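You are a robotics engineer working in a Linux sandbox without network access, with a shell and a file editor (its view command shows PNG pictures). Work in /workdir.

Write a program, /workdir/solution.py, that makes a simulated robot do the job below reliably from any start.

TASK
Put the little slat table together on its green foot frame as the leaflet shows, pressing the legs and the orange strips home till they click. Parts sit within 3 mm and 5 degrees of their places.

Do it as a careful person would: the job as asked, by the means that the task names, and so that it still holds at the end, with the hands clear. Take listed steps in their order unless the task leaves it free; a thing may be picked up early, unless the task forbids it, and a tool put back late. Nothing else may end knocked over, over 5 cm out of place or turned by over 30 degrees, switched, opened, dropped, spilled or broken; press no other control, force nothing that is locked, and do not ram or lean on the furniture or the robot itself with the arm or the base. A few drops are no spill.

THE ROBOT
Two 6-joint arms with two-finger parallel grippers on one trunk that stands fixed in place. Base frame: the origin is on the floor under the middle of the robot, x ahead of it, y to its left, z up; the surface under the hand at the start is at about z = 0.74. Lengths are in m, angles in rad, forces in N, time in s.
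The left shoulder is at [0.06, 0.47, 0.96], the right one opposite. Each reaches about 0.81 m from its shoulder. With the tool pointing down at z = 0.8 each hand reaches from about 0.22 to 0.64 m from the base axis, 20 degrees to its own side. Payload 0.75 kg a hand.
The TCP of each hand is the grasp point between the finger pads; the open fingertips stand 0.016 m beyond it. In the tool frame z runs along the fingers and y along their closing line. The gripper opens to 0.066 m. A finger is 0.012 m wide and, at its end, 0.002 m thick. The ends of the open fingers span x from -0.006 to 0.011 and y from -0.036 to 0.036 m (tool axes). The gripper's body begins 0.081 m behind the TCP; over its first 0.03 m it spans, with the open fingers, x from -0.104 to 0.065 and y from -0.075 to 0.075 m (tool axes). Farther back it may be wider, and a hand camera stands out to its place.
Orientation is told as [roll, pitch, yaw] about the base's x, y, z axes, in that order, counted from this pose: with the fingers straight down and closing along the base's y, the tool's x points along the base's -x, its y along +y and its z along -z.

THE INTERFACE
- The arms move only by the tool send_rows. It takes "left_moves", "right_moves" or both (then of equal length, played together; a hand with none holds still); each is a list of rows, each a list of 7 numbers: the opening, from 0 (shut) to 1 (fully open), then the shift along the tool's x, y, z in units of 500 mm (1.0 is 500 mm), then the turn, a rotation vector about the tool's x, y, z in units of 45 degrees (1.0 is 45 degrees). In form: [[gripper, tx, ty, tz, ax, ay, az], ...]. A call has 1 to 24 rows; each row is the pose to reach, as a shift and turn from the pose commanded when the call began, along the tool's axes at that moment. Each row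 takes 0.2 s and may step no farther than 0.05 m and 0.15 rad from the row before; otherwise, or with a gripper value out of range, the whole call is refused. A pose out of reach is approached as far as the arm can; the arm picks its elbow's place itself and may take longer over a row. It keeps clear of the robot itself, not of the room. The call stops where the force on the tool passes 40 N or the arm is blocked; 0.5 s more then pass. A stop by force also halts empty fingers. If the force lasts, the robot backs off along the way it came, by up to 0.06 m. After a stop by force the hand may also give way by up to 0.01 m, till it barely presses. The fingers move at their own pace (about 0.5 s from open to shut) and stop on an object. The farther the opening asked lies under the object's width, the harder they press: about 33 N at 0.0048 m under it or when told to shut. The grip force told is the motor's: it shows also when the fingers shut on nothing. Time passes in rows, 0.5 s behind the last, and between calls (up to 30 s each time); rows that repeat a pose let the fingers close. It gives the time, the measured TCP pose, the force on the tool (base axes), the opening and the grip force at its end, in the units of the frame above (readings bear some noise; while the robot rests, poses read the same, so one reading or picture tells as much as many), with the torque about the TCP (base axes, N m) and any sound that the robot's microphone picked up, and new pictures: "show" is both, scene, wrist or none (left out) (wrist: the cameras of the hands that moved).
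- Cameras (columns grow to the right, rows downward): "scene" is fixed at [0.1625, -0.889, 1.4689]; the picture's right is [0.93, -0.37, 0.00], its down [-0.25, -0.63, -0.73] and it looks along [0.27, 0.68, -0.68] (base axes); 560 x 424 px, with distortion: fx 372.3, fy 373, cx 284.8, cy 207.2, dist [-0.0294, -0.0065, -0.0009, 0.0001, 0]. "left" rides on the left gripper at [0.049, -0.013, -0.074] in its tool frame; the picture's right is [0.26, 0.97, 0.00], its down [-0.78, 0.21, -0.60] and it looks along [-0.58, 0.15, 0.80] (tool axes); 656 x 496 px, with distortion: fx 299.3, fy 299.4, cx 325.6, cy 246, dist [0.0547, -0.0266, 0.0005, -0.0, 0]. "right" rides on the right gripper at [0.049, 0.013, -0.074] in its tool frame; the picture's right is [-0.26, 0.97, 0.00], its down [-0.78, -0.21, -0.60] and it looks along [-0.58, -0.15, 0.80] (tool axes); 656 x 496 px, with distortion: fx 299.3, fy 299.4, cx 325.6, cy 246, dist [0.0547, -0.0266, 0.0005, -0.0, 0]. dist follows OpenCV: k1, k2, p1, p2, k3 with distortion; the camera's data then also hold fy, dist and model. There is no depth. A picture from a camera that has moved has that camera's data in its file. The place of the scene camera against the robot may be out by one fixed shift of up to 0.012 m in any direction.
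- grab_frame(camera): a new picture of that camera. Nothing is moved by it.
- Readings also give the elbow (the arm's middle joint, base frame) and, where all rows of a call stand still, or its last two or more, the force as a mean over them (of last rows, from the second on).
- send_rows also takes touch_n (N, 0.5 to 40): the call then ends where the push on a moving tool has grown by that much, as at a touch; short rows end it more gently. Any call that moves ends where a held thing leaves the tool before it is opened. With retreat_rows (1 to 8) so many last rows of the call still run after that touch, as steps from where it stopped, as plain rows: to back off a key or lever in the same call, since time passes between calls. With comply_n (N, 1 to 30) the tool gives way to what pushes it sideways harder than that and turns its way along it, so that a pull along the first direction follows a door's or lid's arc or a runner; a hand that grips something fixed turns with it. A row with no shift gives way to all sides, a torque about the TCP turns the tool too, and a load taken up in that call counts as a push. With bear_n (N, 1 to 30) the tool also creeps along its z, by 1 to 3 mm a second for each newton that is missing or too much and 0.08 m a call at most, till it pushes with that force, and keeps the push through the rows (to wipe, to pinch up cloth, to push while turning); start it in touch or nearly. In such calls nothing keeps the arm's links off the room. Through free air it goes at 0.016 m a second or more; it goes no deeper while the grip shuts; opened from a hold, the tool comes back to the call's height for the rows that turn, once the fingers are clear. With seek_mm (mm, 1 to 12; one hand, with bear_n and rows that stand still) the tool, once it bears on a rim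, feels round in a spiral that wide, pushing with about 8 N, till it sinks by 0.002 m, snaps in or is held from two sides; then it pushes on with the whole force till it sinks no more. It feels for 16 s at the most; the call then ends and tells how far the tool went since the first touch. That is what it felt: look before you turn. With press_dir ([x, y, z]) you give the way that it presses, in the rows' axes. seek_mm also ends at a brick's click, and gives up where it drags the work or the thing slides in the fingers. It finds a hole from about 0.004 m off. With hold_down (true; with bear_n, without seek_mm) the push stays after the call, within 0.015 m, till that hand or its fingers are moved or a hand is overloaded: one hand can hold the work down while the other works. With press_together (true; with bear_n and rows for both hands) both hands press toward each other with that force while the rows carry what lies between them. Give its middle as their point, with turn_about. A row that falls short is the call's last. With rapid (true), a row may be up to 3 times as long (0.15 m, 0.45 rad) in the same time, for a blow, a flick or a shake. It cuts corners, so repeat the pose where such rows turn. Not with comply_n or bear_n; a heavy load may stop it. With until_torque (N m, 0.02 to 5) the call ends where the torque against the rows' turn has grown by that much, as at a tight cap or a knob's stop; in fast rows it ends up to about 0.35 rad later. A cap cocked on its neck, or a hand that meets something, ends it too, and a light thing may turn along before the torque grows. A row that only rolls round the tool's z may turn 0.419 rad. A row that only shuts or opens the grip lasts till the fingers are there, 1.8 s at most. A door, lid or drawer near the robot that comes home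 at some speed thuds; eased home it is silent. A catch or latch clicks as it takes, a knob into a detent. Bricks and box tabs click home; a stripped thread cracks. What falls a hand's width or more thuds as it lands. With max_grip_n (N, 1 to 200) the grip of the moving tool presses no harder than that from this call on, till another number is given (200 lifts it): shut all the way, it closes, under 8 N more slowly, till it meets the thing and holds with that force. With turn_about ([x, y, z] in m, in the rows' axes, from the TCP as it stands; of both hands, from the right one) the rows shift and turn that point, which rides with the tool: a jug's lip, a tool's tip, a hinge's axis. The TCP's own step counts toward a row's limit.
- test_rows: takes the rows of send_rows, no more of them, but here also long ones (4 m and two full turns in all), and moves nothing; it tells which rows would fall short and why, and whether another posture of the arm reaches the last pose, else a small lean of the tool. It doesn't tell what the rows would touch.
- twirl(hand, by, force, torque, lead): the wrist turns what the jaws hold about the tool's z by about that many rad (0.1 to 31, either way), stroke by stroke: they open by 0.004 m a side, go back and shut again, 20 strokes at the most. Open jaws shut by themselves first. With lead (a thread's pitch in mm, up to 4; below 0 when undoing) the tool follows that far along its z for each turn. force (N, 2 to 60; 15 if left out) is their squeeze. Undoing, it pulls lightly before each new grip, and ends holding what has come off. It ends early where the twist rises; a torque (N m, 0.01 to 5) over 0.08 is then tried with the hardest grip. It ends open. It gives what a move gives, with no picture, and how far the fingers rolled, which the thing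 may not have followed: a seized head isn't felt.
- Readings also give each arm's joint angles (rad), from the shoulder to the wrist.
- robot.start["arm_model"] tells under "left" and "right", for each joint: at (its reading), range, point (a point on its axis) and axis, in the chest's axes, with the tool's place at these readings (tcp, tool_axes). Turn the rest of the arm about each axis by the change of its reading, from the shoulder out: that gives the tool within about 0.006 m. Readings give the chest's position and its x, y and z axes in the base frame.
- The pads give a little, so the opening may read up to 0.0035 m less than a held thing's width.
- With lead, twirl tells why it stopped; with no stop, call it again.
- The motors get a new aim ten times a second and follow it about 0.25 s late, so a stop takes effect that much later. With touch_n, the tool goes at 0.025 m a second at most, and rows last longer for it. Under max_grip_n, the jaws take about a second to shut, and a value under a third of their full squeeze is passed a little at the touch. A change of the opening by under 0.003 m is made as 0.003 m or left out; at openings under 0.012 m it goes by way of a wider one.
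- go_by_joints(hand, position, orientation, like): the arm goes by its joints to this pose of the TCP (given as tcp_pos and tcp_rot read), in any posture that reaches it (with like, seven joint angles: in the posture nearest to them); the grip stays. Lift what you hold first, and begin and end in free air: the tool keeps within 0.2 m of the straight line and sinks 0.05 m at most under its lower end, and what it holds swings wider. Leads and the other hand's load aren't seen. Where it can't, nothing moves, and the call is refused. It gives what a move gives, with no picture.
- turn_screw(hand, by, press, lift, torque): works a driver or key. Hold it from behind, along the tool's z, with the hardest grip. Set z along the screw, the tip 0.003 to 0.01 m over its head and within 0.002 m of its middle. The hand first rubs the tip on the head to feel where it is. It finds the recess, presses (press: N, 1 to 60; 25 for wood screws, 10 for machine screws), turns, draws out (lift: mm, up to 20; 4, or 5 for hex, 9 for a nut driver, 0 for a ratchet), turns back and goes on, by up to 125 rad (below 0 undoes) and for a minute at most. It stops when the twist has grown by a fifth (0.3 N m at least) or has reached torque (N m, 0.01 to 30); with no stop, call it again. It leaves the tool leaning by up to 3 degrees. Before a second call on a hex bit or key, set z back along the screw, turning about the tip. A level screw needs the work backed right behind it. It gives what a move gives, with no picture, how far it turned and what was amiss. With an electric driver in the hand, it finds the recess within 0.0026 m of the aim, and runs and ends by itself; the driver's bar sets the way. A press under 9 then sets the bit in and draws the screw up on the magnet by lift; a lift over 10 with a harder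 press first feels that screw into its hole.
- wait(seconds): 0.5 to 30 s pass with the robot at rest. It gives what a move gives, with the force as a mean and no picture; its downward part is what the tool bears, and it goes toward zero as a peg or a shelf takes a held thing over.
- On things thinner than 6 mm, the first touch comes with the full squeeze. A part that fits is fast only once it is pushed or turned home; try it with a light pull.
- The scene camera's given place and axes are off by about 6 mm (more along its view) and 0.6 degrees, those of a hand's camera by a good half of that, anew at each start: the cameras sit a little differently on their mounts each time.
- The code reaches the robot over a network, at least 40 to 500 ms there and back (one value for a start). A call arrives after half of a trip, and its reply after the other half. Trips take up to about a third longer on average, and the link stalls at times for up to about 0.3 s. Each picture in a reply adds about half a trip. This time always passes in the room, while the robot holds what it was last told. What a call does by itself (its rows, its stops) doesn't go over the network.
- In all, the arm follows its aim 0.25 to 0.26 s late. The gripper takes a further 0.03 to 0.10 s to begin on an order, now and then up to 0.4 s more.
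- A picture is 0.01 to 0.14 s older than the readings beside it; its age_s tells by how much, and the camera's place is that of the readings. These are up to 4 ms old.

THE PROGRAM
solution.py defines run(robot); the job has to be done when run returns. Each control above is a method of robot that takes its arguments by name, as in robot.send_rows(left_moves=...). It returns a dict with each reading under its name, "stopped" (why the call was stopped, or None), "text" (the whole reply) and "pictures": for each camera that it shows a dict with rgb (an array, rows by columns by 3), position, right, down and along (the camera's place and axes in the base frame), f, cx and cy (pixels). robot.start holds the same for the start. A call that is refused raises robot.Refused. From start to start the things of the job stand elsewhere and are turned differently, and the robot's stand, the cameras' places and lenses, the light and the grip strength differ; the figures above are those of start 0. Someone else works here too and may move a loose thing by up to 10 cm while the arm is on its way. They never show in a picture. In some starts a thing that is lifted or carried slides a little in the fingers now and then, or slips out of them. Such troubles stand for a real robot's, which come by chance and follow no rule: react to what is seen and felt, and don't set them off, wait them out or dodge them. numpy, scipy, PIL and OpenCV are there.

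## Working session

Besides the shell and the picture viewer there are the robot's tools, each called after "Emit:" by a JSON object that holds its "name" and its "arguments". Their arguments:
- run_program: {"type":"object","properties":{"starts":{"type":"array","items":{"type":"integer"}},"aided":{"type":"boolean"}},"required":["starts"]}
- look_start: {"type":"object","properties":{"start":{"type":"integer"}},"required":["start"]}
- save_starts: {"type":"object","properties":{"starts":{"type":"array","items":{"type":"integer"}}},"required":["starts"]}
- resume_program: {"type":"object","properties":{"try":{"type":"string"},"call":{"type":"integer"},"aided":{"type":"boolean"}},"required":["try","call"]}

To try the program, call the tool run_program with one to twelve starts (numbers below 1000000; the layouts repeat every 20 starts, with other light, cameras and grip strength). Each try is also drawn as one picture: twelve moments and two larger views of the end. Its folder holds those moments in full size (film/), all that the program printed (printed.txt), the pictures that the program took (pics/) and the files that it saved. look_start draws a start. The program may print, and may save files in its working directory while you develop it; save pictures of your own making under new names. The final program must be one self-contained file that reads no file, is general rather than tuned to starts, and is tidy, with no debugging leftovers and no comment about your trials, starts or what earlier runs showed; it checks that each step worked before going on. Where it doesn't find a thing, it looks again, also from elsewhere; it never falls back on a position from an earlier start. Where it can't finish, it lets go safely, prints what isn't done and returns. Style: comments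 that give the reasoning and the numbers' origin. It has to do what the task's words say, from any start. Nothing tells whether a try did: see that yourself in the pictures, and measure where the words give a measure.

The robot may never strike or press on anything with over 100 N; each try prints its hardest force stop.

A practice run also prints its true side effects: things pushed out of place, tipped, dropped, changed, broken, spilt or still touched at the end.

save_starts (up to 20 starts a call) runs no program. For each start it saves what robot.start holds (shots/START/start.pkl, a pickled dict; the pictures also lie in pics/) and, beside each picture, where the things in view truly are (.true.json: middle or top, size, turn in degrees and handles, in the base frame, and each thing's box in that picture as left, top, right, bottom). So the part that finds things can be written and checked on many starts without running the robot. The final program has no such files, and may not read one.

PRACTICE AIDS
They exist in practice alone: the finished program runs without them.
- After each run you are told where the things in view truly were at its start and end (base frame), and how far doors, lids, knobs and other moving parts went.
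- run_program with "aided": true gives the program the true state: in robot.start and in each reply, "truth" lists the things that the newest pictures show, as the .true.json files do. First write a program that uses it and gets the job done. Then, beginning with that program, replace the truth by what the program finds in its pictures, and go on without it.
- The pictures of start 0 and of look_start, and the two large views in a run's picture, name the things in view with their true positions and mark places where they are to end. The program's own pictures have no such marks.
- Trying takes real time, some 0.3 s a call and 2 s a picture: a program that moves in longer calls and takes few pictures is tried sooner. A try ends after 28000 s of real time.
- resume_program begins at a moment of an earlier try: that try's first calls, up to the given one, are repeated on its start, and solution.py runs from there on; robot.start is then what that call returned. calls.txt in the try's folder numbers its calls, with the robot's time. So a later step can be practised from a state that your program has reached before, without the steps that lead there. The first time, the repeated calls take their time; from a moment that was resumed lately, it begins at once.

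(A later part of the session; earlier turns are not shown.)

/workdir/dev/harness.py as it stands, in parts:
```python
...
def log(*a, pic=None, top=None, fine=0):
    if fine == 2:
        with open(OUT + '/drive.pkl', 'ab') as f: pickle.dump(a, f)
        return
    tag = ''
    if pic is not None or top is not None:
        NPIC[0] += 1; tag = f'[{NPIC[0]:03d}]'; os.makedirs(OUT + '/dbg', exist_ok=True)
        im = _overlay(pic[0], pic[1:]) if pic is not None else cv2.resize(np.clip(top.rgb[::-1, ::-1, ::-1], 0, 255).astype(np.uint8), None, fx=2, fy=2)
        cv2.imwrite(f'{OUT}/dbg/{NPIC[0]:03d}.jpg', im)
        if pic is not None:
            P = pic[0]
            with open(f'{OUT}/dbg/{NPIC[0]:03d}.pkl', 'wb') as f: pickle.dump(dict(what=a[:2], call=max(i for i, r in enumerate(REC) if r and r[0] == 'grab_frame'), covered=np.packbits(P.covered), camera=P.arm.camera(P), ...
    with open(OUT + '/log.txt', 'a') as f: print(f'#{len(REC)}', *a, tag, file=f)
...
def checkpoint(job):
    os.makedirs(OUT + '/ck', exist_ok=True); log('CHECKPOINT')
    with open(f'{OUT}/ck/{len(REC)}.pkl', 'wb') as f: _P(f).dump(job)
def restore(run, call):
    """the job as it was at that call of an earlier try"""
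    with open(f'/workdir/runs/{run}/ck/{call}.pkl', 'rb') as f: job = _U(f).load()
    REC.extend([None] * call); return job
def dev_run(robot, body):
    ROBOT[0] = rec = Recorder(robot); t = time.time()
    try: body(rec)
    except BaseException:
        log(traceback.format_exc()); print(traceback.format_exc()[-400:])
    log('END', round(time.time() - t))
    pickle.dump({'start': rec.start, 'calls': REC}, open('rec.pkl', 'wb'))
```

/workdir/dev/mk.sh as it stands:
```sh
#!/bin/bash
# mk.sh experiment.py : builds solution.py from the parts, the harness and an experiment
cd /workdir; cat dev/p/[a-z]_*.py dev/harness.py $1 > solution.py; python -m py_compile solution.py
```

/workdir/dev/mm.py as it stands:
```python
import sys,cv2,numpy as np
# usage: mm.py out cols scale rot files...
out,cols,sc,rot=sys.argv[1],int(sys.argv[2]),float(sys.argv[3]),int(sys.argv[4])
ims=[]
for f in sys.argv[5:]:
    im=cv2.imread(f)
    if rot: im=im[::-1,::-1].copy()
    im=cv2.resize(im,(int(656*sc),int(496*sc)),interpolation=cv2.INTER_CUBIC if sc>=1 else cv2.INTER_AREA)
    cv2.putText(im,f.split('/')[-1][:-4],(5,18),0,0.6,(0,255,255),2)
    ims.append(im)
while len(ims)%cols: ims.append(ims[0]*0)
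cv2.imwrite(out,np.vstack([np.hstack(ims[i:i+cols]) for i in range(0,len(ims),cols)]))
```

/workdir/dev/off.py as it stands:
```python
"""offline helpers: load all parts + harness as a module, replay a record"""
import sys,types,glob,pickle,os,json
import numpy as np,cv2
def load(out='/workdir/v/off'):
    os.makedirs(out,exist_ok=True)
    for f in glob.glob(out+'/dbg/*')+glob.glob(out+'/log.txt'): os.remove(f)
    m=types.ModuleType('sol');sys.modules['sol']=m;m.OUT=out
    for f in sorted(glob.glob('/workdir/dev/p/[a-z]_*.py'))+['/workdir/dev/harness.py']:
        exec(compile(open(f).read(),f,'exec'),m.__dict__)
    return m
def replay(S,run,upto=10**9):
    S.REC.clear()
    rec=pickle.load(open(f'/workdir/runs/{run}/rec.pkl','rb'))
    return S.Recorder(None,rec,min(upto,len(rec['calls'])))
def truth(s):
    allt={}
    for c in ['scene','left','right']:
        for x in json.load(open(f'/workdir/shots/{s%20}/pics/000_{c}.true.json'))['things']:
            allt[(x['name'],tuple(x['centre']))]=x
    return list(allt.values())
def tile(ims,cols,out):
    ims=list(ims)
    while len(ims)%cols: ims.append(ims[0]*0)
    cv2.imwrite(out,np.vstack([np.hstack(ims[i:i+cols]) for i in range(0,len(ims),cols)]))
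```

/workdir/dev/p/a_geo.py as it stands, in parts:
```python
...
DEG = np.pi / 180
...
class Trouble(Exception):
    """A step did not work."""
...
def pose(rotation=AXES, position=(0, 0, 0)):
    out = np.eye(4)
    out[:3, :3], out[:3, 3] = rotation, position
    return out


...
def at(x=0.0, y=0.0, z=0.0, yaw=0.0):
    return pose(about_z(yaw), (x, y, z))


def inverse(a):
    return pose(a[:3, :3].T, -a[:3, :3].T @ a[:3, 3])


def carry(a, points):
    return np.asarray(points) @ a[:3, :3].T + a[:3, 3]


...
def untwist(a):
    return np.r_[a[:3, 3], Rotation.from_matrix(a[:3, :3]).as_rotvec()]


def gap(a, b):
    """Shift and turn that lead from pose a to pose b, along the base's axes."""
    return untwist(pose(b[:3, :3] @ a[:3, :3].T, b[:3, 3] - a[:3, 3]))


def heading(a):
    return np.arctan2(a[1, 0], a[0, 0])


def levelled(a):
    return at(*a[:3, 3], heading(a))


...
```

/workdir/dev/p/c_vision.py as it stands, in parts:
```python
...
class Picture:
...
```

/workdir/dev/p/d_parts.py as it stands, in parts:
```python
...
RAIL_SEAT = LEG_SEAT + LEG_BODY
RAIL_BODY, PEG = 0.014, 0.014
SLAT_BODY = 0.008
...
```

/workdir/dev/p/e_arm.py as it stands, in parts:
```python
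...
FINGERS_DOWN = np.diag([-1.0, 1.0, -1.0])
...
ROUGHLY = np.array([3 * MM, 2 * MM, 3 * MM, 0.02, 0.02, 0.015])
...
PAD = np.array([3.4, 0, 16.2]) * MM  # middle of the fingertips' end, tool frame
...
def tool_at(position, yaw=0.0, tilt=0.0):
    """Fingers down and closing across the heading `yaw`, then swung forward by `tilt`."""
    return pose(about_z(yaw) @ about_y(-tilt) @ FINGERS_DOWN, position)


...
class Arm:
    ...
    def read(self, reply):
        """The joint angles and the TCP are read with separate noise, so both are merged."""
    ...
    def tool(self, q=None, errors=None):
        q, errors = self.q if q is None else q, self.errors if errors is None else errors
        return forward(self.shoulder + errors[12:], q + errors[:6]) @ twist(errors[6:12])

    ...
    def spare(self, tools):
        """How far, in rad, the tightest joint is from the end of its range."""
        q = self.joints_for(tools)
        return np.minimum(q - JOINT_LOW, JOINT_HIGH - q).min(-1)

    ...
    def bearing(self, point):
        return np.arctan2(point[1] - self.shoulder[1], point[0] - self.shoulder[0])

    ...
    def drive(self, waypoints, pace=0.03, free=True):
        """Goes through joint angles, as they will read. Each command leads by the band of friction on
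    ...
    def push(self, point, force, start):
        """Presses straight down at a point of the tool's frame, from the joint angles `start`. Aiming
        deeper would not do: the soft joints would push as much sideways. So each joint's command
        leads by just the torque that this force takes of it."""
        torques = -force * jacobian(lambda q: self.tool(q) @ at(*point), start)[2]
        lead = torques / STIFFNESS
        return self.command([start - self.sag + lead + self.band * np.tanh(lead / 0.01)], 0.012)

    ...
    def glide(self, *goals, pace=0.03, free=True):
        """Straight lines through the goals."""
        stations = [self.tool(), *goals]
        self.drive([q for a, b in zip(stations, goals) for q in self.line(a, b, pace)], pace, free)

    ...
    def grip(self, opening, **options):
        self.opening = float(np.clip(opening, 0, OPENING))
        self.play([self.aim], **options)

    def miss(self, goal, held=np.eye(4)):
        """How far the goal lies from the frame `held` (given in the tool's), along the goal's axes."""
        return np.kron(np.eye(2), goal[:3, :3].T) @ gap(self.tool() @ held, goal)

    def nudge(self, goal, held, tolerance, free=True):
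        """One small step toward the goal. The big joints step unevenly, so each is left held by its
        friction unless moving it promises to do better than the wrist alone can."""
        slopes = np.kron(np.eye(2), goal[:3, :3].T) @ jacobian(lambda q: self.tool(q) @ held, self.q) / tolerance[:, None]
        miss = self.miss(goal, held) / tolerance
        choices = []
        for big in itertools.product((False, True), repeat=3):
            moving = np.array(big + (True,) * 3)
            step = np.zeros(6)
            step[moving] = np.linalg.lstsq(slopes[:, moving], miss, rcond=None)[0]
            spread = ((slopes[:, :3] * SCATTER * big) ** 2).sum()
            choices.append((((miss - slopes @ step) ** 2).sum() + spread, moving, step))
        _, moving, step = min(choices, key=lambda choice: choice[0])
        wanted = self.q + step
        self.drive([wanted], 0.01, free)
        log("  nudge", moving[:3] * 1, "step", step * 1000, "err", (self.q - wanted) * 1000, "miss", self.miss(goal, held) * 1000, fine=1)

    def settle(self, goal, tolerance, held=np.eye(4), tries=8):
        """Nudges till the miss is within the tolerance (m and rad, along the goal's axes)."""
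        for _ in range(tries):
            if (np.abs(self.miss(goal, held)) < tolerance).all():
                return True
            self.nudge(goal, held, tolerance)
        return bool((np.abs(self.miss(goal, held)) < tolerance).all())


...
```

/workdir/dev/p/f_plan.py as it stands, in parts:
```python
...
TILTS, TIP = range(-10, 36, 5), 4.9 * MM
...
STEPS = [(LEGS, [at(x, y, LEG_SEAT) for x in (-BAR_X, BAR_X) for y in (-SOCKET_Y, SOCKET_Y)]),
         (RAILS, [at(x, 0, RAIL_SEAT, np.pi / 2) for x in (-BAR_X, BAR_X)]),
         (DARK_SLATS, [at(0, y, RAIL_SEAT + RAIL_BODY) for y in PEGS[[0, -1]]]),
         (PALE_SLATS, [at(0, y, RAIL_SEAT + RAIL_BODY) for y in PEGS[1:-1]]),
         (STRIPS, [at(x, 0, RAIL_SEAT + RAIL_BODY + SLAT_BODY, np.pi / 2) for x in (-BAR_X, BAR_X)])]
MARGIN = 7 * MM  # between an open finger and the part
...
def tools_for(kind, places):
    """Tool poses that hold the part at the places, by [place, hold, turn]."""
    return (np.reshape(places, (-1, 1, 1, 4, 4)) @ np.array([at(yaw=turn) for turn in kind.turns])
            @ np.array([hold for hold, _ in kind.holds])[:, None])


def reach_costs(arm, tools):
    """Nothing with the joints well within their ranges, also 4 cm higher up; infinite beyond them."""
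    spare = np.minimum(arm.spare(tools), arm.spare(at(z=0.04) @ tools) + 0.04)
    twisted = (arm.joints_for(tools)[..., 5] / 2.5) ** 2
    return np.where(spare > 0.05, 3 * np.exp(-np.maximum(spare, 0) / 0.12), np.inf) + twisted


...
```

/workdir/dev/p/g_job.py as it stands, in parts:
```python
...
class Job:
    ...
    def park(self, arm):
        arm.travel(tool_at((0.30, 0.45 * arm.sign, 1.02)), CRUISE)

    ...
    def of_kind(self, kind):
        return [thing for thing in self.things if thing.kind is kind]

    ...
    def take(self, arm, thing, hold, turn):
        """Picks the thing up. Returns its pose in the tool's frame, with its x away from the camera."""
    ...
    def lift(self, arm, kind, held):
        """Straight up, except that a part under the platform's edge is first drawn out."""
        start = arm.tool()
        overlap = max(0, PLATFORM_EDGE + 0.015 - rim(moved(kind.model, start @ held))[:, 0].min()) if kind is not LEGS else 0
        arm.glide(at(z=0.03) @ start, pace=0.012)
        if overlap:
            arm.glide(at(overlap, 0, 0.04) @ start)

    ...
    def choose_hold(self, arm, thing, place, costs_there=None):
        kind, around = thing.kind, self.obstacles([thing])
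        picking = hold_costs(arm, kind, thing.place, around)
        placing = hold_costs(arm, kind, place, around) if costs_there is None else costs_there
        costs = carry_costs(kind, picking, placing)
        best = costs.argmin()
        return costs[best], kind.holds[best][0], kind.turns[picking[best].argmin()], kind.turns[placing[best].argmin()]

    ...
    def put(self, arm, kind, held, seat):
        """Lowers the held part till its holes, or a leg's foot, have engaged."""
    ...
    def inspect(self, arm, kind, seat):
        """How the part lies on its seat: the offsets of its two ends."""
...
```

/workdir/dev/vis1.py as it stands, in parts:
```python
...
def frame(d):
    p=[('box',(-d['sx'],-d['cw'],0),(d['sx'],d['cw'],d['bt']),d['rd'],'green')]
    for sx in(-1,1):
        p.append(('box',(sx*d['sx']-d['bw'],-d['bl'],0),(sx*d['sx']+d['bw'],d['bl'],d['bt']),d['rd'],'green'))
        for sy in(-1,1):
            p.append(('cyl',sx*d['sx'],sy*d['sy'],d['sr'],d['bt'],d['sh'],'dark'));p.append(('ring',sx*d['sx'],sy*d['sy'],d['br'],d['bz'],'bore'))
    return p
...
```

```bash
cd /workdir; sed -n '/^#374/,/^#408 holes/p' runs/016_start112/log.txt | cut -c1-170; python dev/mm.py v/a.png 2 1.0 0 runs/016_start112/dbg/03[4579].jpg
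```

```text
#374 measure pale slat 150 0.54 380 0.58 [0.2 -0.3 2.2 -0.7 2.8 3.5] [033]
#376 measure pale slat 150 0.56 313 0.53 [0.4 -0.0 0.6 -0.7 2.1 0.4] [034]
#377   nudge [0 0 0] step [0.0 0.0 0.0 -0.8 0.5 5.6] err [-0.4 3.5 3.6 2.6 0.3 -0.3] miss [1.4 -0.8 2.3 -4.1 -6.1 1.1] 
#378   nudge [0 1 0] step [0.0 -3.5 0.0 -1.4 -5.9 -0.7] err [0.6 3.3 -0.3 -2.8 8.3 1.8] miss [2.0 -0.6 2.4 -1.2 -9.3 -0.0] 
#379   nudge [0 1 0] step [0.0 -3.2 0.0 1.3 -7.9 -0.6] err [0.0 3.5 -1.6 -0.8 5.7 -1.4] miss [1.0 -0.4 1.8 -0.2 -5.8 -1.8] 
#380   nudge [0 0 0] step [0.0 0.0 0.0 1.0 -5.6 1.3] err [-0.4 -1.1 0.5 4.1 -3.0 -1.2] miss [-0.9 -0.3 0.6 -1.1 4.5 0.8] 
#381   nudge [0 0 0] step [0.0 0.0 0.0 -3.2 3.0 0.4] err [0.3 0.2 -0.5 -0.7 1.8 -0.6] miss [0.1 -0.2 1.0 0.6 -1.0 -1.2] 
#381 hover [0.1 -0.2 -2.0 0.6 -1.0 -1.2] 
#382   nudge [0 1 0] step [0.0 3.9 0.0 -0.2 -2.5 1.3] err [0.1 2.3 -0.4 0.2 0.8 -1.2] miss [0.1 -0.3 1.1 -0.9 -4.8 -1.3] 
#383   nudge [0 0 0] step [0.0 0.0 0.0 -0.7 -0.7 1.5] err [0.2 0.7 -1.3 1.2 1.3 -1.5] miss [-0.2 -0.4 -1.2 -1.3 -4.6 -1.4] 
#384   nudge [0 1 0] step [0.0 6.6 0.0 -1.4 -3.4 1.7] err [-0.1 -1.9 0.0 -0.1 -2.5 -1.2] miss [-0.8 0.3 -1.4 0.3 -4.1 -1.1] 
#385   nudge [0 1 0] step [0.0 6.3 0.0 0.4 0.4 0.9] err [-0.2 2.1 0.1 1.1 0.5 -0.5] miss [0.0 -0.2 1.0 -4.5 -12.4 -0.1] 
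#385 engaged [0.0 -0.2 8.0 -4.5 -12.4 -0.1] [-3.1 3.6 -0.4] 
#386 measure pale slat 147 0.55 351 0.56 [0.1 -0.2 -0.5 -3.6 -0.2 -3.0] [035]
#386 holes [0.0 -0.3 -6.1 -0.0 0.2 -1.9] 
#388 measure pale slat 146 0.44 307 0.5 [-0.4 -0.4 -0.3 -1.3 -1.6 0.1] [036]
#389   nudge [0 1 1] step [0.0 -16.7 37.2 -2.2 -49.3 1.6] err [0.5 3.0 -9.5 0.5 4.5 -1.7] miss [-1.8 0.0 -1.5 11.1 -0.3 -1.3] 
#390   nudge [0 0 0] step [0.0 0.0 0.0 -1.7 7.6 2.7] err [-0.4 0.1 2.0 -3.1 -6.4 5.0] miss [-0.5 1.2 -0.5 13.5 -5.0 5.0] 
#391   nudge [0 0 0] step [0.0 0.0 0.0 4.0 3.3 -5.7] err [-0.1 -0.7 1.3 2.1 3.4 -0.3] miss [0.7 -0.9 -0.1 5.9 -9.8 1.0] 
#392   nudge [0 0 0] step [0.0 0.0 0.0 -2.0 -4.9 0.3] err [0.1 0.5 -1.6 2.2 -1.9 -3.4] miss [-1.1 -0.4 -0.9 8.9 -2.3 -2.1] 
#393   nudge [0 0 0] step [0.0 0.0 0.0 -2.5 4.1 3.6] err [-0.2 0.1 0.1 -0.6 -2.6 -4.2] miss [-0.5 0.0 -0.6 11.1 -4.9 -3.5] 
#393 hover [-0.5 0.0 -3.6 11.1 -4.9 -3.5] 
#394   nudge [0 1 0] step [0.0 6.4 0.0 1.2 -0.6 3.7] err [0.1 4.2 1.5 -1.4 -0.8 3.3] miss [0.5 0.0 2.6 7.0 -14.8 3.2] 
#395   nudge [0 0 0] step [0.0 0.0 0.0 1.2 -3.4 -3.1] err [0.4 1.3 -1.5 -1.0 3.9 1.8] miss [0.1 -0.2 0.5 6.8 -15.0 1.5] 
#396   nudge [1 1 0] step [-7.0 4.0 0.0 16.0 -3.8 -14.6] err [-0.5 2.2 -0.3 3.8 -2.2 -6.5] miss [-0.8 -0.5 0.6 -9.0 -8.3 -4.9] 
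#397   nudge [0 0 0] step [0.0 0.0 0.0 -2.9 2.3 5.6] err [-0.1 0.8 -0.6 0.2 -0.7 -0.6] miss [-0.4 0.1 -1.3 -7.7 -10.9 -0.9] 
#397 engaged [-0.4 0.1 5.7 -7.7 -10.9 -0.9] [0.0 -0.3 -0.9] 
#398 measure pale slat 147 0.54 341 0.62 [0.8 0.3 -0.1 -1.3 -4.5 -1.9] [037]
#398 holes [0.3 -0.9 -3.7 0.3 -0.4 -1.2] 
#400 measure pale slat 147 0.51 318 0.67 [-0.4 0.1 -0.1 0.0 -0.1 0.5] [038]
#401   nudge [0 1 0] step [0.0 3.4 0.0 2.5 -2.1 0.5] err [-0.2 -1.4 1.3 2.6 -6.6 -0.2] miss [-1.2 0.1 -0.9 0.0 5.1 0.9] 
#402   nudge [0 0 0] step [0.0 0.0 0.0 -2.3 5.5 -0.0] err [-0.3 -0.3 -0.2 2.0 5.2 -0.5] miss [0.9 -0.6 -0.3 -3.4 -4.5 0.5] 
#403   nudge [0 0 0] step [0.0 0.0 0.0 -1.3 -4.7 -0.1] err [0.1 0.3 -0.9 -1.2 -0.3 -1.7] miss [-0.2 0.2 -0.7 0.8 -0.1 -2.2] 
#403 hover [-0.2 0.2 -3.7 0.8 -0.1 -2.2] 
#404   nudge [0 1 0] step [0.0 7.0 0.0 1.1 -2.0 1.7] err [0.9 1.7 1.1 1.7 -2.0 1.8] miss [-0.3 -0.7 1.1 -3.9 -4.6 1.4] 
#405   nudge [0 0 0] step [0.0 0.0 0.0 -4.1 -0.1 0.1] err [-0.2 0.1 -0.4 -3.0 -1.6 0.3] miss [-0.2 0.8 -1.3 3.0 -5.0 -0.6] 
#406   nudge [0 1 0] step [0.0 6.7 0.0 3.6 -1.5 -0.7] err [-0.3 -0.3 0.7 0.7 -1.2 -1.2] miss [-0.3 -0.0 -0.2 -2.2 -7.7 -0.7] 
#407   nudge [0 1 0] step [0.0 4.5 0.0 -0.1 -1.9 0.6] err [0.2 -0.4 0.2 0.7 -1.9 -1.5] miss [-0.7 -0.1 -0.5 -2.9 -8.0 -1.6] 
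#407 engaged [-0.7 -0.1 6.5 -2.9 -8.0 -1.6] [-1.2 1.2 1.0] 
#408 measure pale slat 147 0.56 355 0.64 [-0.2 0.2 0.1 -0.6 0.8 0.4] [039]
#408 holes [1.0 -0.2 -5.4 1.0 0.3 -3.7] 
```

View /workdir/v/a.png

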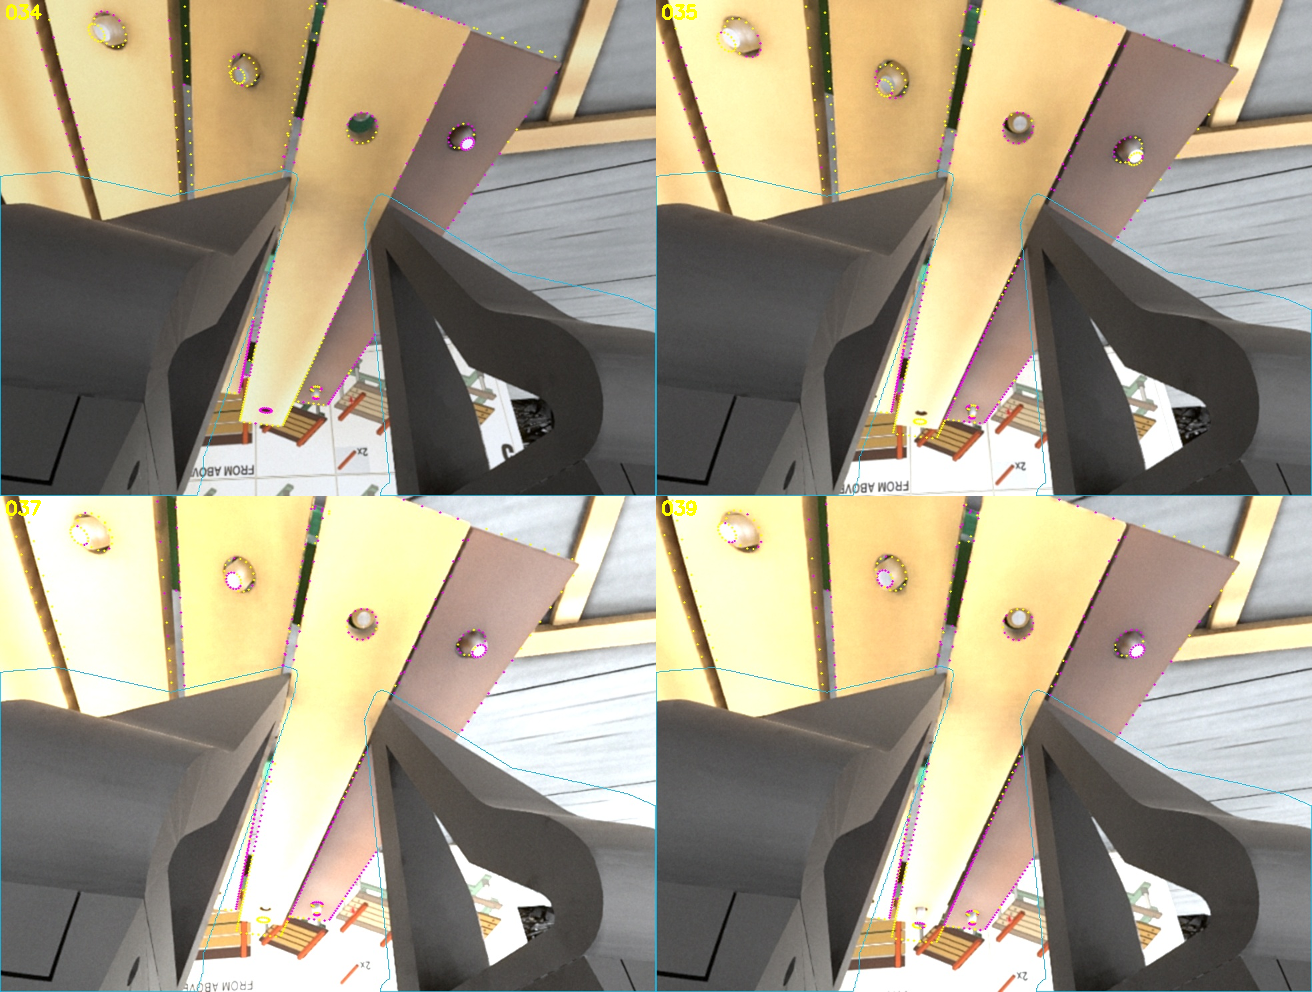

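```bash
cd /workdir; cat > dev/t_exp.py <<'E'
import sys;sys.path.insert(0,'/workdir/dev')
from off import *
S=load()
for run in sys.argv[1:]:
    rec=pickle.load(open(f'/workdir/runs/{run}/rec.pkl','rb'))
    out=[]
    for i,c in enumerate(rec['calls']):
        if c and c[0]=='grab_frame':
            d=list(c[2]['pictures'].values())[0];P=S.Picture(d);raw=np.asarray(d['rgb'],float)
            m=raw>20
            g=[(P.rgb[...,k][m[...,k]]/raw[...,k][m[...,k]]).mean() for k in range(3)]
            out.append('%d%s g%.2f,%.2f,%.2f fin%d mean%d sat%.0f%%'%(i,c[1]['camera'][0],*g,raw[440:480,560:620].mean(),raw.mean(),100*(raw.max(-1)>253).mean()))
    print(run);print(' | '.join(out[::2]))
E
python dev/t_exp.py 012_start112 016_start112
```

```text
012_start112
7r g0.83,0.85,0.92 fin122 mean125 sat2% | 11r g0.83,0.84,0.92 fin117 mean125 sat5% | 15r g0.92,0.93,1.02 fin90 mean122 sat6% | 19r g0.98,1.00,1.09 fin129 mean119 sat2% | 24l g0.85,0.87,0.93 fin59 mean108 sat0% | 28l g0.89,0.90,0.97 fin74 mean128 sat8% | 32l g0.88,0.89,0.96 fin215 mean129 sat9% | 38l g0.88,0.89,0.96 fin40 mean121 sat2% | 53r g0.80,0.81,0.89 fin54 mean123 sat3% | 61r g0.88,0.90,0.98 fin48 mean105 sat0% | 78r g1.04,1.06,1.15 fin46 mean98 sat4% | 90r g0.85,0.87,0.95 fin55 mean124 sat2% | 100r g0.87,0.90,0.97 fin51 mean119 sat0% | 116l g0.97,1.00,1.08 fin60 mean121 sat11% | 127l g0.96,0.99,1.07 fin83 mean120 sat12% | 138l g1.07,1.11,1.21 fin64 mean119 sat10%
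016_start112
226l g0.83,0.84,0.91 fin58 mean125 sat11% | 235l g1.05,1.06,1.15 fin53 mean102 sat0% | 250l g0.97,0.98,1.06 fin61 mean115 sat2% | 255l g1.01,1.03,1.12 fin82 mean119 sat11% | 263l g1.04,1.07,1.17 fin58 mean113 sat6% | 276l g1.07,1.10,1.21 fin56 mean109 sat3% | 281l g0.82,0.84,0.90 fin62 mean133 sat9% | 290l g1.03,1.06,1.15 fin57 mean117 sat6% | 301l g1.03,1.06,1.15 fin60 mean117 sat7% | 306l g0.91,0.93,1.00 fin81 mean132 sat14% | 318l g1.17,1.22,1.34 fin58 mean127 sat15% | 329l g1.10,1.14,1.25 fin55 mean115 sat0% | 334l g0.89,0.91,0.97 fin76 mean123 sat2% | 344l g1.08,1.13,1.23 fin53 mean115 sat0% | 360l g1.39,1.45,1.59 fin62 mean132 sat18% | 365l g0.91,0.93,1.00 fin93 mean128 sat10% | 373l g0.94,0.97,1.07 fin61 mean128 sat11% | 385l g1.03,1.07,1.18 fin62 mean131 sat12% | 397l g1.26,1.31,1.44 fin69 mean141 sat22% | 407l g1.17,1.22,1.34 fin63 mean132 sat14%
```

```bash
cd /workdir; cat >> dev/harness.py <<'E'
_fit_model = fit_model
def fit_model(picture, model, guess, sigma, reach, screens=()):
    fit = _fit_model(picture, model, guess, sigma, reach, screens); fit.args = (model, guess, sigma, reach, screens); return fit
def tr(arm, names, above=0.0):
    T = arm.reply.get('truth') or []
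    for x in (T if isinstance(T, list) else T.get('things', [])):
        if any(n in x['name'] for n in names) and x['centre'][2] > above: log('   truth', x['name'], np.array(x['centre']) * 1000, x.get('yaw'))
E
sed -i "s/poses=\[x.pose for x in pic\[1:\]\])/poses=[x.pose for x in pic[1:]], args=[_plain(getattr(x, 'args', None)) for x in pic[1:]])/" dev/harness.py
cat >> dev/harness.py <<'E'
def _plain(a):
    if a is None: return None
    f = lambda m: [(type(s).__name__, s.__dict__) for s in m]
    return (f(a[0]), a[1], a[2], a[3], f(a[4]))
E
sed -i 's/RAIL_BODY, PEG = 0.014, 0.014/RAIL_BODY, PEG = 0.0146, 0.0134/' dev/p/d_parts.py
cat > dev/x6.py <<'E'
def body(robot):
    job=restore('016_start112',411)
    job.park(job.left)
    kind,seats=STEPS[4];arm=job.right
    seats=sorted(seats,key=lambda s:-np.linalg.norm((job.frame.place@s)[:2,3]-arm.shoulder[:2]))
    for seat in seats:
        place=job.frame.place@seat
        thing,(cost,hold,turn,t2)=min(((t,job.choose_hold(arm,t,place,reach_costs(arm,tools_for(kind,place)[0]))) for t in job.of_kind(kind)),key=lambda c:c[1][0])
        log('PICK',kind.name,cost,untwist(hold@inverse(pose(FINGERS_DOWN)))*1000)
        held=job.take(arm,thing,hold,turn);job.lift(arm,kind,held);job.things.remove(thing)
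        st=seat@at(yaw=t2)
        try: held=job.put(arm,kind,held,st)
        except Trouble as e: log(e)
        tr(arm,['strip'],.8)
        arm.grip(kind.width+2*MARGIN);arm.glide(at(z=.035)@arm.tool())
        job.inspect(arm,kind,st);tr(arm,['strip'],.8)
        checkpoint(job)
        arm.grip(0)
        tip=at(*PAD);g=job.frame.place@st@at(z=.012);t=tool_at(g[:3,3],heading(g),0)
        arm.glide(at(z=.012)@t@inverse(tip));arm.settle(at(z=.005)@t,ROUGHLY,tip)
        arm.glide(t@inverse(tip),pace=.004,free=False);q0=arm.q;log('touch',arm.miss(t,tip)*1000,arm.force)
        for f in (5,10,15,20,25,30):
            stop=arm.push(PAD,f,q0);log('push',f,arm.miss(t,tip)*1000,arm.force)
            if stop: break
        arm.drive([arm.q],free=False);arm.glide(at(z=.035)@arm.tool());arm.grip(0.04)
        job.inspect(arm,kind,st);tr(arm,['strip'],.8)
        job.built.append((kind,seat))
        checkpoint(job)
def run(robot): dev_run(robot, body)
E
dev/mk.sh dev/x6.py
```

```text
(no output)
```

Emit:
{"name": "resume_program", "arguments": {"try": "016_start112", "call": 411, "aided": true}}

```text
start 112: the program ran to its end; ended at 841 s after 91 calls; force stops 1, the hardest at 48 N; side effects: none; picture: runs/017_start112/film.png
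truly, at the start (base frame, m): foot frame middle [0.492, 0.028, 0.757], turned -63.0 degrees; pegged rail middle [0.358, -0.154, 0.754], turned -90.0 degrees; pegged rail middle [0.371, -0.259, 0.754], turned -87.0 degrees; dark slat middle [0.401, 0.417, 0.756], turned -7.0 degrees; pale slat middle [0.407, 0.467, 0.756], turned -7.0 degrees; pale slat middle [0.394, 0.367, 0.756], turned -7.0 degrees; pale slat middle [0.388, 0.318, 0.756], turned -7.0 degrees; pale slat middle [0.376, 0.219, 0.756], turned -7.0 degrees; dark slat middle [0.382, 0.268, 0.756], turned -7.0 degrees; table leg middle [0.559, -0.2, 0.797], turned -97.0 degrees; table leg middle [0.553, -0.25, 0.797], turned -97.0 degrees; table leg middle [0.547, -0.299, 0.797], turned -97.0 degrees; table leg middle [0.541, -0.349, 0.797], turned -97.0 degrees; keeper strip middle [0.335, -0.199, 0.746], turned -88.0 degrees; keeper strip middle [0.428, -0.406, 0.746], turned -20.0 degrees; slat rest middle [0.391, 0.343, 0.746], turned -97.0 degrees
truly, at the end (base frame, m): foot frame middle [0.435, 0.033, 0.757], turned -19.0 degrees; pegged rail middle [0.525, 0.002, 0.856], turned -19.0 degrees; pegged rail middle [0.346, 0.065, 0.856], turned -19.0 degrees; dark slat middle [0.407, -0.047, 0.861], turned -19.0 degrees; pale slat middle [0.418, -0.015, 0.861], turned -20.0 degrees; pale slat middle [0.441, 0.048, 0.861], turned -19.0 degrees; pale slat middle [0.429, 0.017, 0.861], turned -20.0 degrees; pale slat middle [0.453, 0.08, 0.861], turned -19.0 degrees; dark slat middle [0.464, 0.112, 0.861], turned -19.0 degrees; table leg middle [0.547, 0.067, 0.803], turned -33.0 degrees; table leg middle [0.367, 0.128, 0.803], turned -5.0 degrees; table leg middle [0.323, 0.0, 0.803], turned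 -49.0 degrees; table leg middle [0.503, -0.062, 0.803], turned -78.0 degrees; keeper strip middle [0.356, 0.05, 0.874], turned -28.0 degrees; keeper strip middle [0.525, 0.002, 0.873], turned -20.0 degrees; slat rest middle [0.391, 0.343, 0.746], turned -97.0 degrees
```

```bash
cd /workdir; grep -v nudge runs/017_start112/log.txt | cut -c1-170
```

```text
#412 PICK strip 0.5868779485047806 [-56.6 0.0 19.2 0.0 0.0 0.0] 
#414 look strip 168 0.95 [0.4 -0.8 1.2 -2.3 -1.1 -0.1] [001]
#420 look strip 168 0.93 [0.1 0.2 -0.8 -5.9 0.9 -0.3] [002]
#421 gripped 0.0172 [0.1 1.3 1.3 5.6 3.2 -2.3] 
#424 measure strip 136 0.54 369 0.56 [1.1 1.7 2.2 5.8 -5.8 3.8] [003]
#429 measure strip 135 0.5 152 0.5 [-0.0 0.1 0.5 -2.5 -0.4 -0.5] [004]
#429 hover [0.6 0.5 -2.7 0.3 0.2 -1.8] 
#433 engaged [-0.1 -0.3 6.6 -4.9 -3.4 -1.4] [-5.7 -4.9 2.1] 
#434 measure strip 135 0.36 160 0.61 [-0.4 -0.3 -0.7 -0.9 0.6 3.1] [005]
#434 holes [0.1 0.1 -5.3 0.1 -0.2 -3.7] 
#434    truth keeper strip [494.0 -30.0 874.0] -29.0 
#437 inspect strip 261 0.66 168 0.41 [1.0 0.0 -3.5 0.9 0.4 3.3] [006]
#437    truth keeper strip [494.0 -30.0 873.0] -29.0 
#437 CHECKPOINT 
#452 touch [-35.2 -9.7 -4.4 2.7 -8.4 5.7] [5.9 7.5 -1.4] 
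#453 push 5 [-38.1 -10.3 -11.7 8.3 -25.6 5.2] [3.0 2.7 11.4] 
#454 push 10 [-38.1 -10.2 -11.7 8.5 -30.4 5.5] [2.2 1.9 17.2] 
#455 push 15 [-38.0 -10.1 -12.0 8.6 -28.2 7.3] [1.5 2.0 21.8] 
#456 push 20 [-37.9 -10.0 -11.8 9.6 -30.9 8.4] [0.3 -0.8 27.1] 
#457 push 25 [-38.0 -10.1 -11.8 9.1 -28.6 7.2] [3.8 3.0 33.1] 
#458 push 30 [-38.0 -9.9 -11.8 10.5 -32.0 8.3] [-6.2 -6.5 31.9] 
#462 inspect strip 283 0.12 157 0.12 [-0.0 0.0 -0.5 -0.0 0.8 -0.9] [007]
#462    truth keeper strip [525.0 2.0 873.0] -20.0 
#462 CHECKPOINT 
#462 PICK strip 0.4577036793764602 [-55.2 0.0 19.3 0.0 87.3 0.0] 
#464 look strip 162 0.98 [0.5 0.3 0.8 -3.5 0.7 1.4] [008]
#474 look strip 162 0.93 [0.1 0.0 -0.3 -3.9 3.4 -2.7] [009]
#475 gripped 0.0172 [1.8 -0.7 0.7 -2.2 0.2 6.5] 
#478 measure strip 135 0.64 366 0.05 [0.6 2.1 0.4 -1.8 -0.4 -43.8] [010]
#478 the table is not where it was 
#478    truth keeper strip [354.0 51.0 907.0] -29.0 
#478    truth keeper strip [525.0 2.0 873.0] -20.0 
#481 inspect strip 453 0.07 100 0.5 [-0.5 -5.4 0.8 -0.6 -8.5 -2.1] [011]
#481    truth keeper strip [356.0 50.0 874.0] -29.0 
#481    truth keeper strip [525.0 2.0 873.0] -20.0 
#481 CHECKPOINT 
#492 touch [-13.4 0.8 -11.9 0.2 -20.4 1.7] [1.9 2.9 8.1] 
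#493 push 5 [-13.5 1.0 -11.9 -0.7 -25.3 1.0] [0.7 -0.3 17.2] 
#494 push 10 [-13.4 1.1 -11.9 1.0 -23.2 0.5] [-4.4 -7.6 24.0] 
#495 push 15 [-13.3 1.2 -12.0 1.0 -23.1 0.5] [-4.7 -9.1 27.4] 
#496 push 20 [-13.5 1.2 -12.1 1.0 -23.1 0.4] [-4.8 -8.5 31.5] 
#497 push 25 [-13.6 1.3 -12.1 1.0 -24.8 0.5] [-6.0 -10.2 35.2] 
#498 STOPPED stopped in row 1 (right hand): the force on the tool passed its limit at 48 N (the readings are from after the stop); the commanded pose is now the measured 
#498 push 30 [-13.0 -0.5 -11.5 4.3 -20.8 3.5] [2.9 5.5 1.7] 
#502 inspect strip 431 0.06 89 0.09 [-0.2 1.0 -0.7 -0.2 1.0 -2.3] [012]
#502    truth keeper strip [356.0 50.0 874.0] -28.0 
#502    truth keeper strip [525.0 2.0 873.0] -20.0 
#502 CHECKPOINT 
#502 END 269 
```

```bash
cd /workdir; sed -n '/^#437 CHECK/,/^#453/p' runs/017_start112/log.txt | cut -c1-190; python dev/mm.py v/a.png 3 0.7 0 runs/017_start112/dbg/00[2-7].jpg
```

```text
#437 CHECKPOINT 
#441   nudge [1 1 1] step [-3.5 730.1 -1429.5 -2.5 692.1 3.6] err [-0.8 -1249.8 2556.2 3.9 -1293.9 20.7] miss [-146.1 -40.3 -41.4 6.8 -11.0 -24.6] 
#442   nudge [0 1 1] step [0.0 396.3 -847.8 -2.4 439.2 -22.1] err [-5.5 -6.8 16.4 -2.3 -8.6 1.1] miss [-47.7 -9.0 -7.7 -0.2 -1.1 -7.6] 
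#443   nudge [1 1 1] step [7.1 357.1 -710.3 0.5 352.1 -0.9] err [-1.1 -262.1 557.0 0.1 -291.1 0.7] miss [-36.7 -9.7 -16.9 1.1 -3.6 -1.5] 
#444   nudge [0 1 1] step [0.0 416.7 -871.9 1.1 451.4 -1.5] err [0.7 -573.0 1172.7 0.5 -605.6 2.1] miss [-54.7 -15.4 -17.0 0.2 6.1 -1.4] 
#445   nudge [0 1 1] step [0.0 324.4 -670.4 -2.3 351.9 -0.7] err [0.0 -83.7 181.1 1.0 -94.2 -1.6] miss [-31.9 -9.0 -10.4 1.3 -2.9 1.1] 
#447   nudge [0 1 1] step [0.0 967.4 -1964.4 -1.0 993.9 0.9] err [-1.0 -1827.5 3748.5 5.9 -1907.3 28.8] miss [-270.1 -74.4 -71.0 7.4 -12.2 -33.0] 
#449   nudge [0 1 1] step [0.0 520.3 -1160.7 -6.0 626.8 -26.6] err [1.2 31.3 -27.8 -1.9 11.0 2.8] miss [-70.8 -19.0 -10.6 1.4 -14.7 -4.3] 
#450   nudge [0 1 1] step [0.0 342.1 -671.9 1.7 315.3 -5.5] err [-0.2 5.3 20.0 -0.2 -10.4 -4.9] miss [-32.4 -8.7 -16.7 3.0 -14.6 5.3] 
#452 touch [-35.2 -9.7 -4.4 2.7 -8.4 5.7] [5.9 7.5 -1.4] 
#453 push 5 [-38.1 -10.3 -11.7 8.3 -25.6 5.2] [3.0 2.7 11.4] 
```

View /workdir/v/a.png

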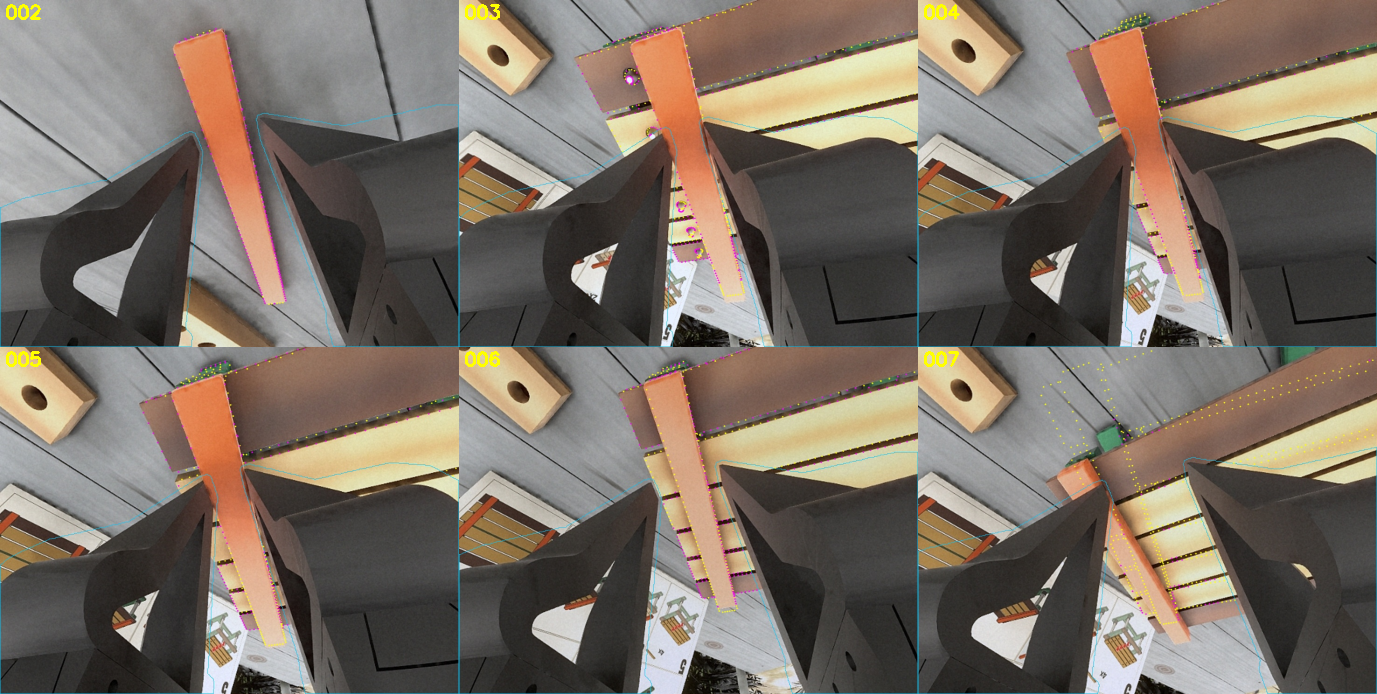

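```bash
cd /workdir; python - <<'E'
import pickle
rec=pickle.load(open('runs/013_start112/rec.pkl','rb'))
for c in rec['calls']:
    if c and 'snap' in c[2]['text']:
        print({k:(v if k!='text' else '') for k,v in c[2].items() if k not in('pictures',) and not k.startswith(('left','right','chest'))}); break
s=open('dev/p/e_arm.py').read()
s=s.replace('''        wanted = self.q + step
''','''        wanted = self.q + step / max(1, np.abs(step).max() / 0.08)
''')
s=s.replace('''        """Nudges till the miss is within the tolerance (m and rad, along the goal's axes)."""
''','''        """Nudges till the miss is within the tolerance (m and rad, along the goal's axes)."""
        if self.spare(goal @ inverse(held)) < -0.02:
            raise Trouble(f"the {self.side} arm does not reach that far")
''')
open('dev/p/e_arm.py','w').write(s)
E
cat > dev/x6.py <<'E'
def body(robot):
    job=restore('017_start112',437)
    kind,seats=STEPS[4];arm=job.right
    seats=sorted(seats,key=lambda s:-np.linalg.norm((job.frame.place@s)[:2,3]-arm.shoulder[:2]))
    st=seats[0]
    job.frame.place=levelled(job.frame.place)
    arm.grip(0)
    p=carry(job.frame.place@st,[0,0,.012])
    tools=np.array([tool_at(p+[0,0,TIP*np.sin(t*DEG)],arm.bearing(p),t*DEG)@at(*-PAD) for t in range(0,41,5)])
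    c=reach_costs(arm,tools)+(np.arange(0,41,5)/30)**2;log(c);t=tools[c.argmin()]
    arm.glide(at(z=.03)@t,at(z=.012)@t);arm.settle(at(z=.008)@t,ROUGHLY)
    arm.glide(at(z=.002)@t,pace=.004,free=False);q0=arm.q;log('touch',gap(arm.tool(),t)*1000,arm.force)
    for f in (5,10,14,18,22,26):
        stop=arm.push(PAD,f,q0);log('push',f,gap(arm.tool(),t)*1000,arm.force)
        if stop: break
    arm.drive([arm.q],free=False);arm.glide(at(z=.035)@arm.tool());arm.grip(0.04)
    job.inspect(arm,kind,st);tr(arm,['strip','frame'],.75)
def run(robot): dev_run(robot, body)
E
dev/mk.sh dev/x6.py
```

```text
{'stopped': None, 'text': '', 'time_s': 177.5, 'heard': 'snap'}
```

Emit:
{"name": "resume_program", "arguments": {"try": "017_start112", "call": 437, "aided": true}}

```text
start 112: the program ran to its end; ended at 733 s after 14 calls; force stops 0; side effects: none; picture: runs/018_start112/film.png
truly, at the start (base frame, m): foot frame middle [0.492, 0.028, 0.757], turned -63.0 degrees; pegged rail middle [0.358, -0.154, 0.754], turned -90.0 degrees; pegged rail middle [0.371, -0.259, 0.754], turned -87.0 degrees; dark slat middle [0.401, 0.417, 0.756], turned -7.0 degrees; pale slat middle [0.407, 0.467, 0.756], turned -7.0 degrees; pale slat middle [0.394, 0.367, 0.756], turned -7.0 degrees; pale slat middle [0.388, 0.318, 0.756], turned -7.0 degrees; pale slat middle [0.376, 0.219, 0.756], turned -7.0 degrees; dark slat middle [0.382, 0.268, 0.756], turned -7.0 degrees; table leg middle [0.559, -0.2, 0.797], turned -97.0 degrees; table leg middle [0.553, -0.25, 0.797], turned -97.0 degrees; table leg middle [0.547, -0.299, 0.797], turned -97.0 degrees; table leg middle [0.541, -0.349, 0.797], turned -97.0 degrees; keeper strip middle [0.335, -0.199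, 0.746], turned -88.0 degrees; keeper strip middle [0.428, -0.406, 0.746], turned -20.0 degrees; slat rest middle [0.391, 0.343, 0.746], turned -97.0 degrees
truly, at the end (base frame, m): foot frame middle [0.41, 0.016, 0.757], turned -29.0 degrees; pegged rail middle [0.493, -0.03, 0.856], turned -29.0 degrees; pegged rail middle [0.328, 0.063, 0.856], turned -29.0 degrees; dark slat middle [0.369, -0.059, 0.861], turned -29.0 degrees; pale slat middle [0.386, -0.029, 0.861], turned -29.0 degrees; pale slat middle [0.418, 0.031, 0.861], turned -29.0 degrees; pale slat middle [0.402, 0.0, 0.861], turned -29.0 degrees; pale slat middle [0.436, 0.061, 0.861], turned -29.0 degrees; dark slat middle [0.453, 0.091, 0.861], turned -29.0 degrees; table leg middle [0.526, 0.029, 0.803], turned -43.0 degrees; table leg middle [0.36, 0.122, 0.803], turned -15.0 degrees; keeper strip middle [0.335, -0.199, 0.746], turned -88.0 degrees; keeper strip middle [0.493, -0.03, 0.871], turned -29.0 degrees; table leaflet middle [0.781, 0.008, 0.873], turned -91.0 degrees; leg holder middle [0.549, -0.275, 0.753], turned -97.0 degrees; slat rest middle [0.391, 0.343, 0.746], turned -97.0 degrees
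```

```bash
cd /workdir; cat runs/018_start112/log.txt | cut -c1-170
```

```text
#438 [inf inf inf 0.5 0.6 0.8 1.0 1.5 2.4] 
#440   nudge [0 0 1] step [0.0 0.0 39.3 1.6 -31.5 4.0] err [-0.1 0.4 2.7 4.0 1.2 2.0] miss [-1.7 -0.6 -0.8 5.1 -1.4 -3.3] 
#441 touch [-0.3 -0.2 -2.6 -1.6 -0.1 2.2] [-4.4 -5.3 4.1] 
#442 push 5 [0.4 -0.0 -2.4 1.8 -2.9 0.9] [-3.6 -4.4 8.1] 
#443 SOUND ['heard: snap'] 
#443 push 10 [0.2 0.4 -1.3 0.5 -2.2 2.3] [4.9 4.7 16.2] 
#444 push 14 [0.4 0.6 -1.4 0.6 -3.2 1.9] [4.4 4.2 18.9] 
#445 push 18 [0.2 0.6 -1.3 -0.3 -2.4 2.4] [6.6 7.6 24.7] 
#446 push 22 [0.4 0.8 -1.4 1.4 -2.9 2.4] [0.3 0.0 25.5] 
#447 push 26 [0.4 0.9 -1.4 1.6 -3.0 2.5] [-1.6 -2.3 25.6] 
#451 inspect strip 195 0.69 86 0.66 [-0.5 4.0 9.6 -0.8 1.6 0.2] [001]
#451    truth foot frame [410.0 16.0 757.0] -29.0 
#451    truth keeper strip [493.0 -30.0 871.0] -29.0 
#451 END 29 
```

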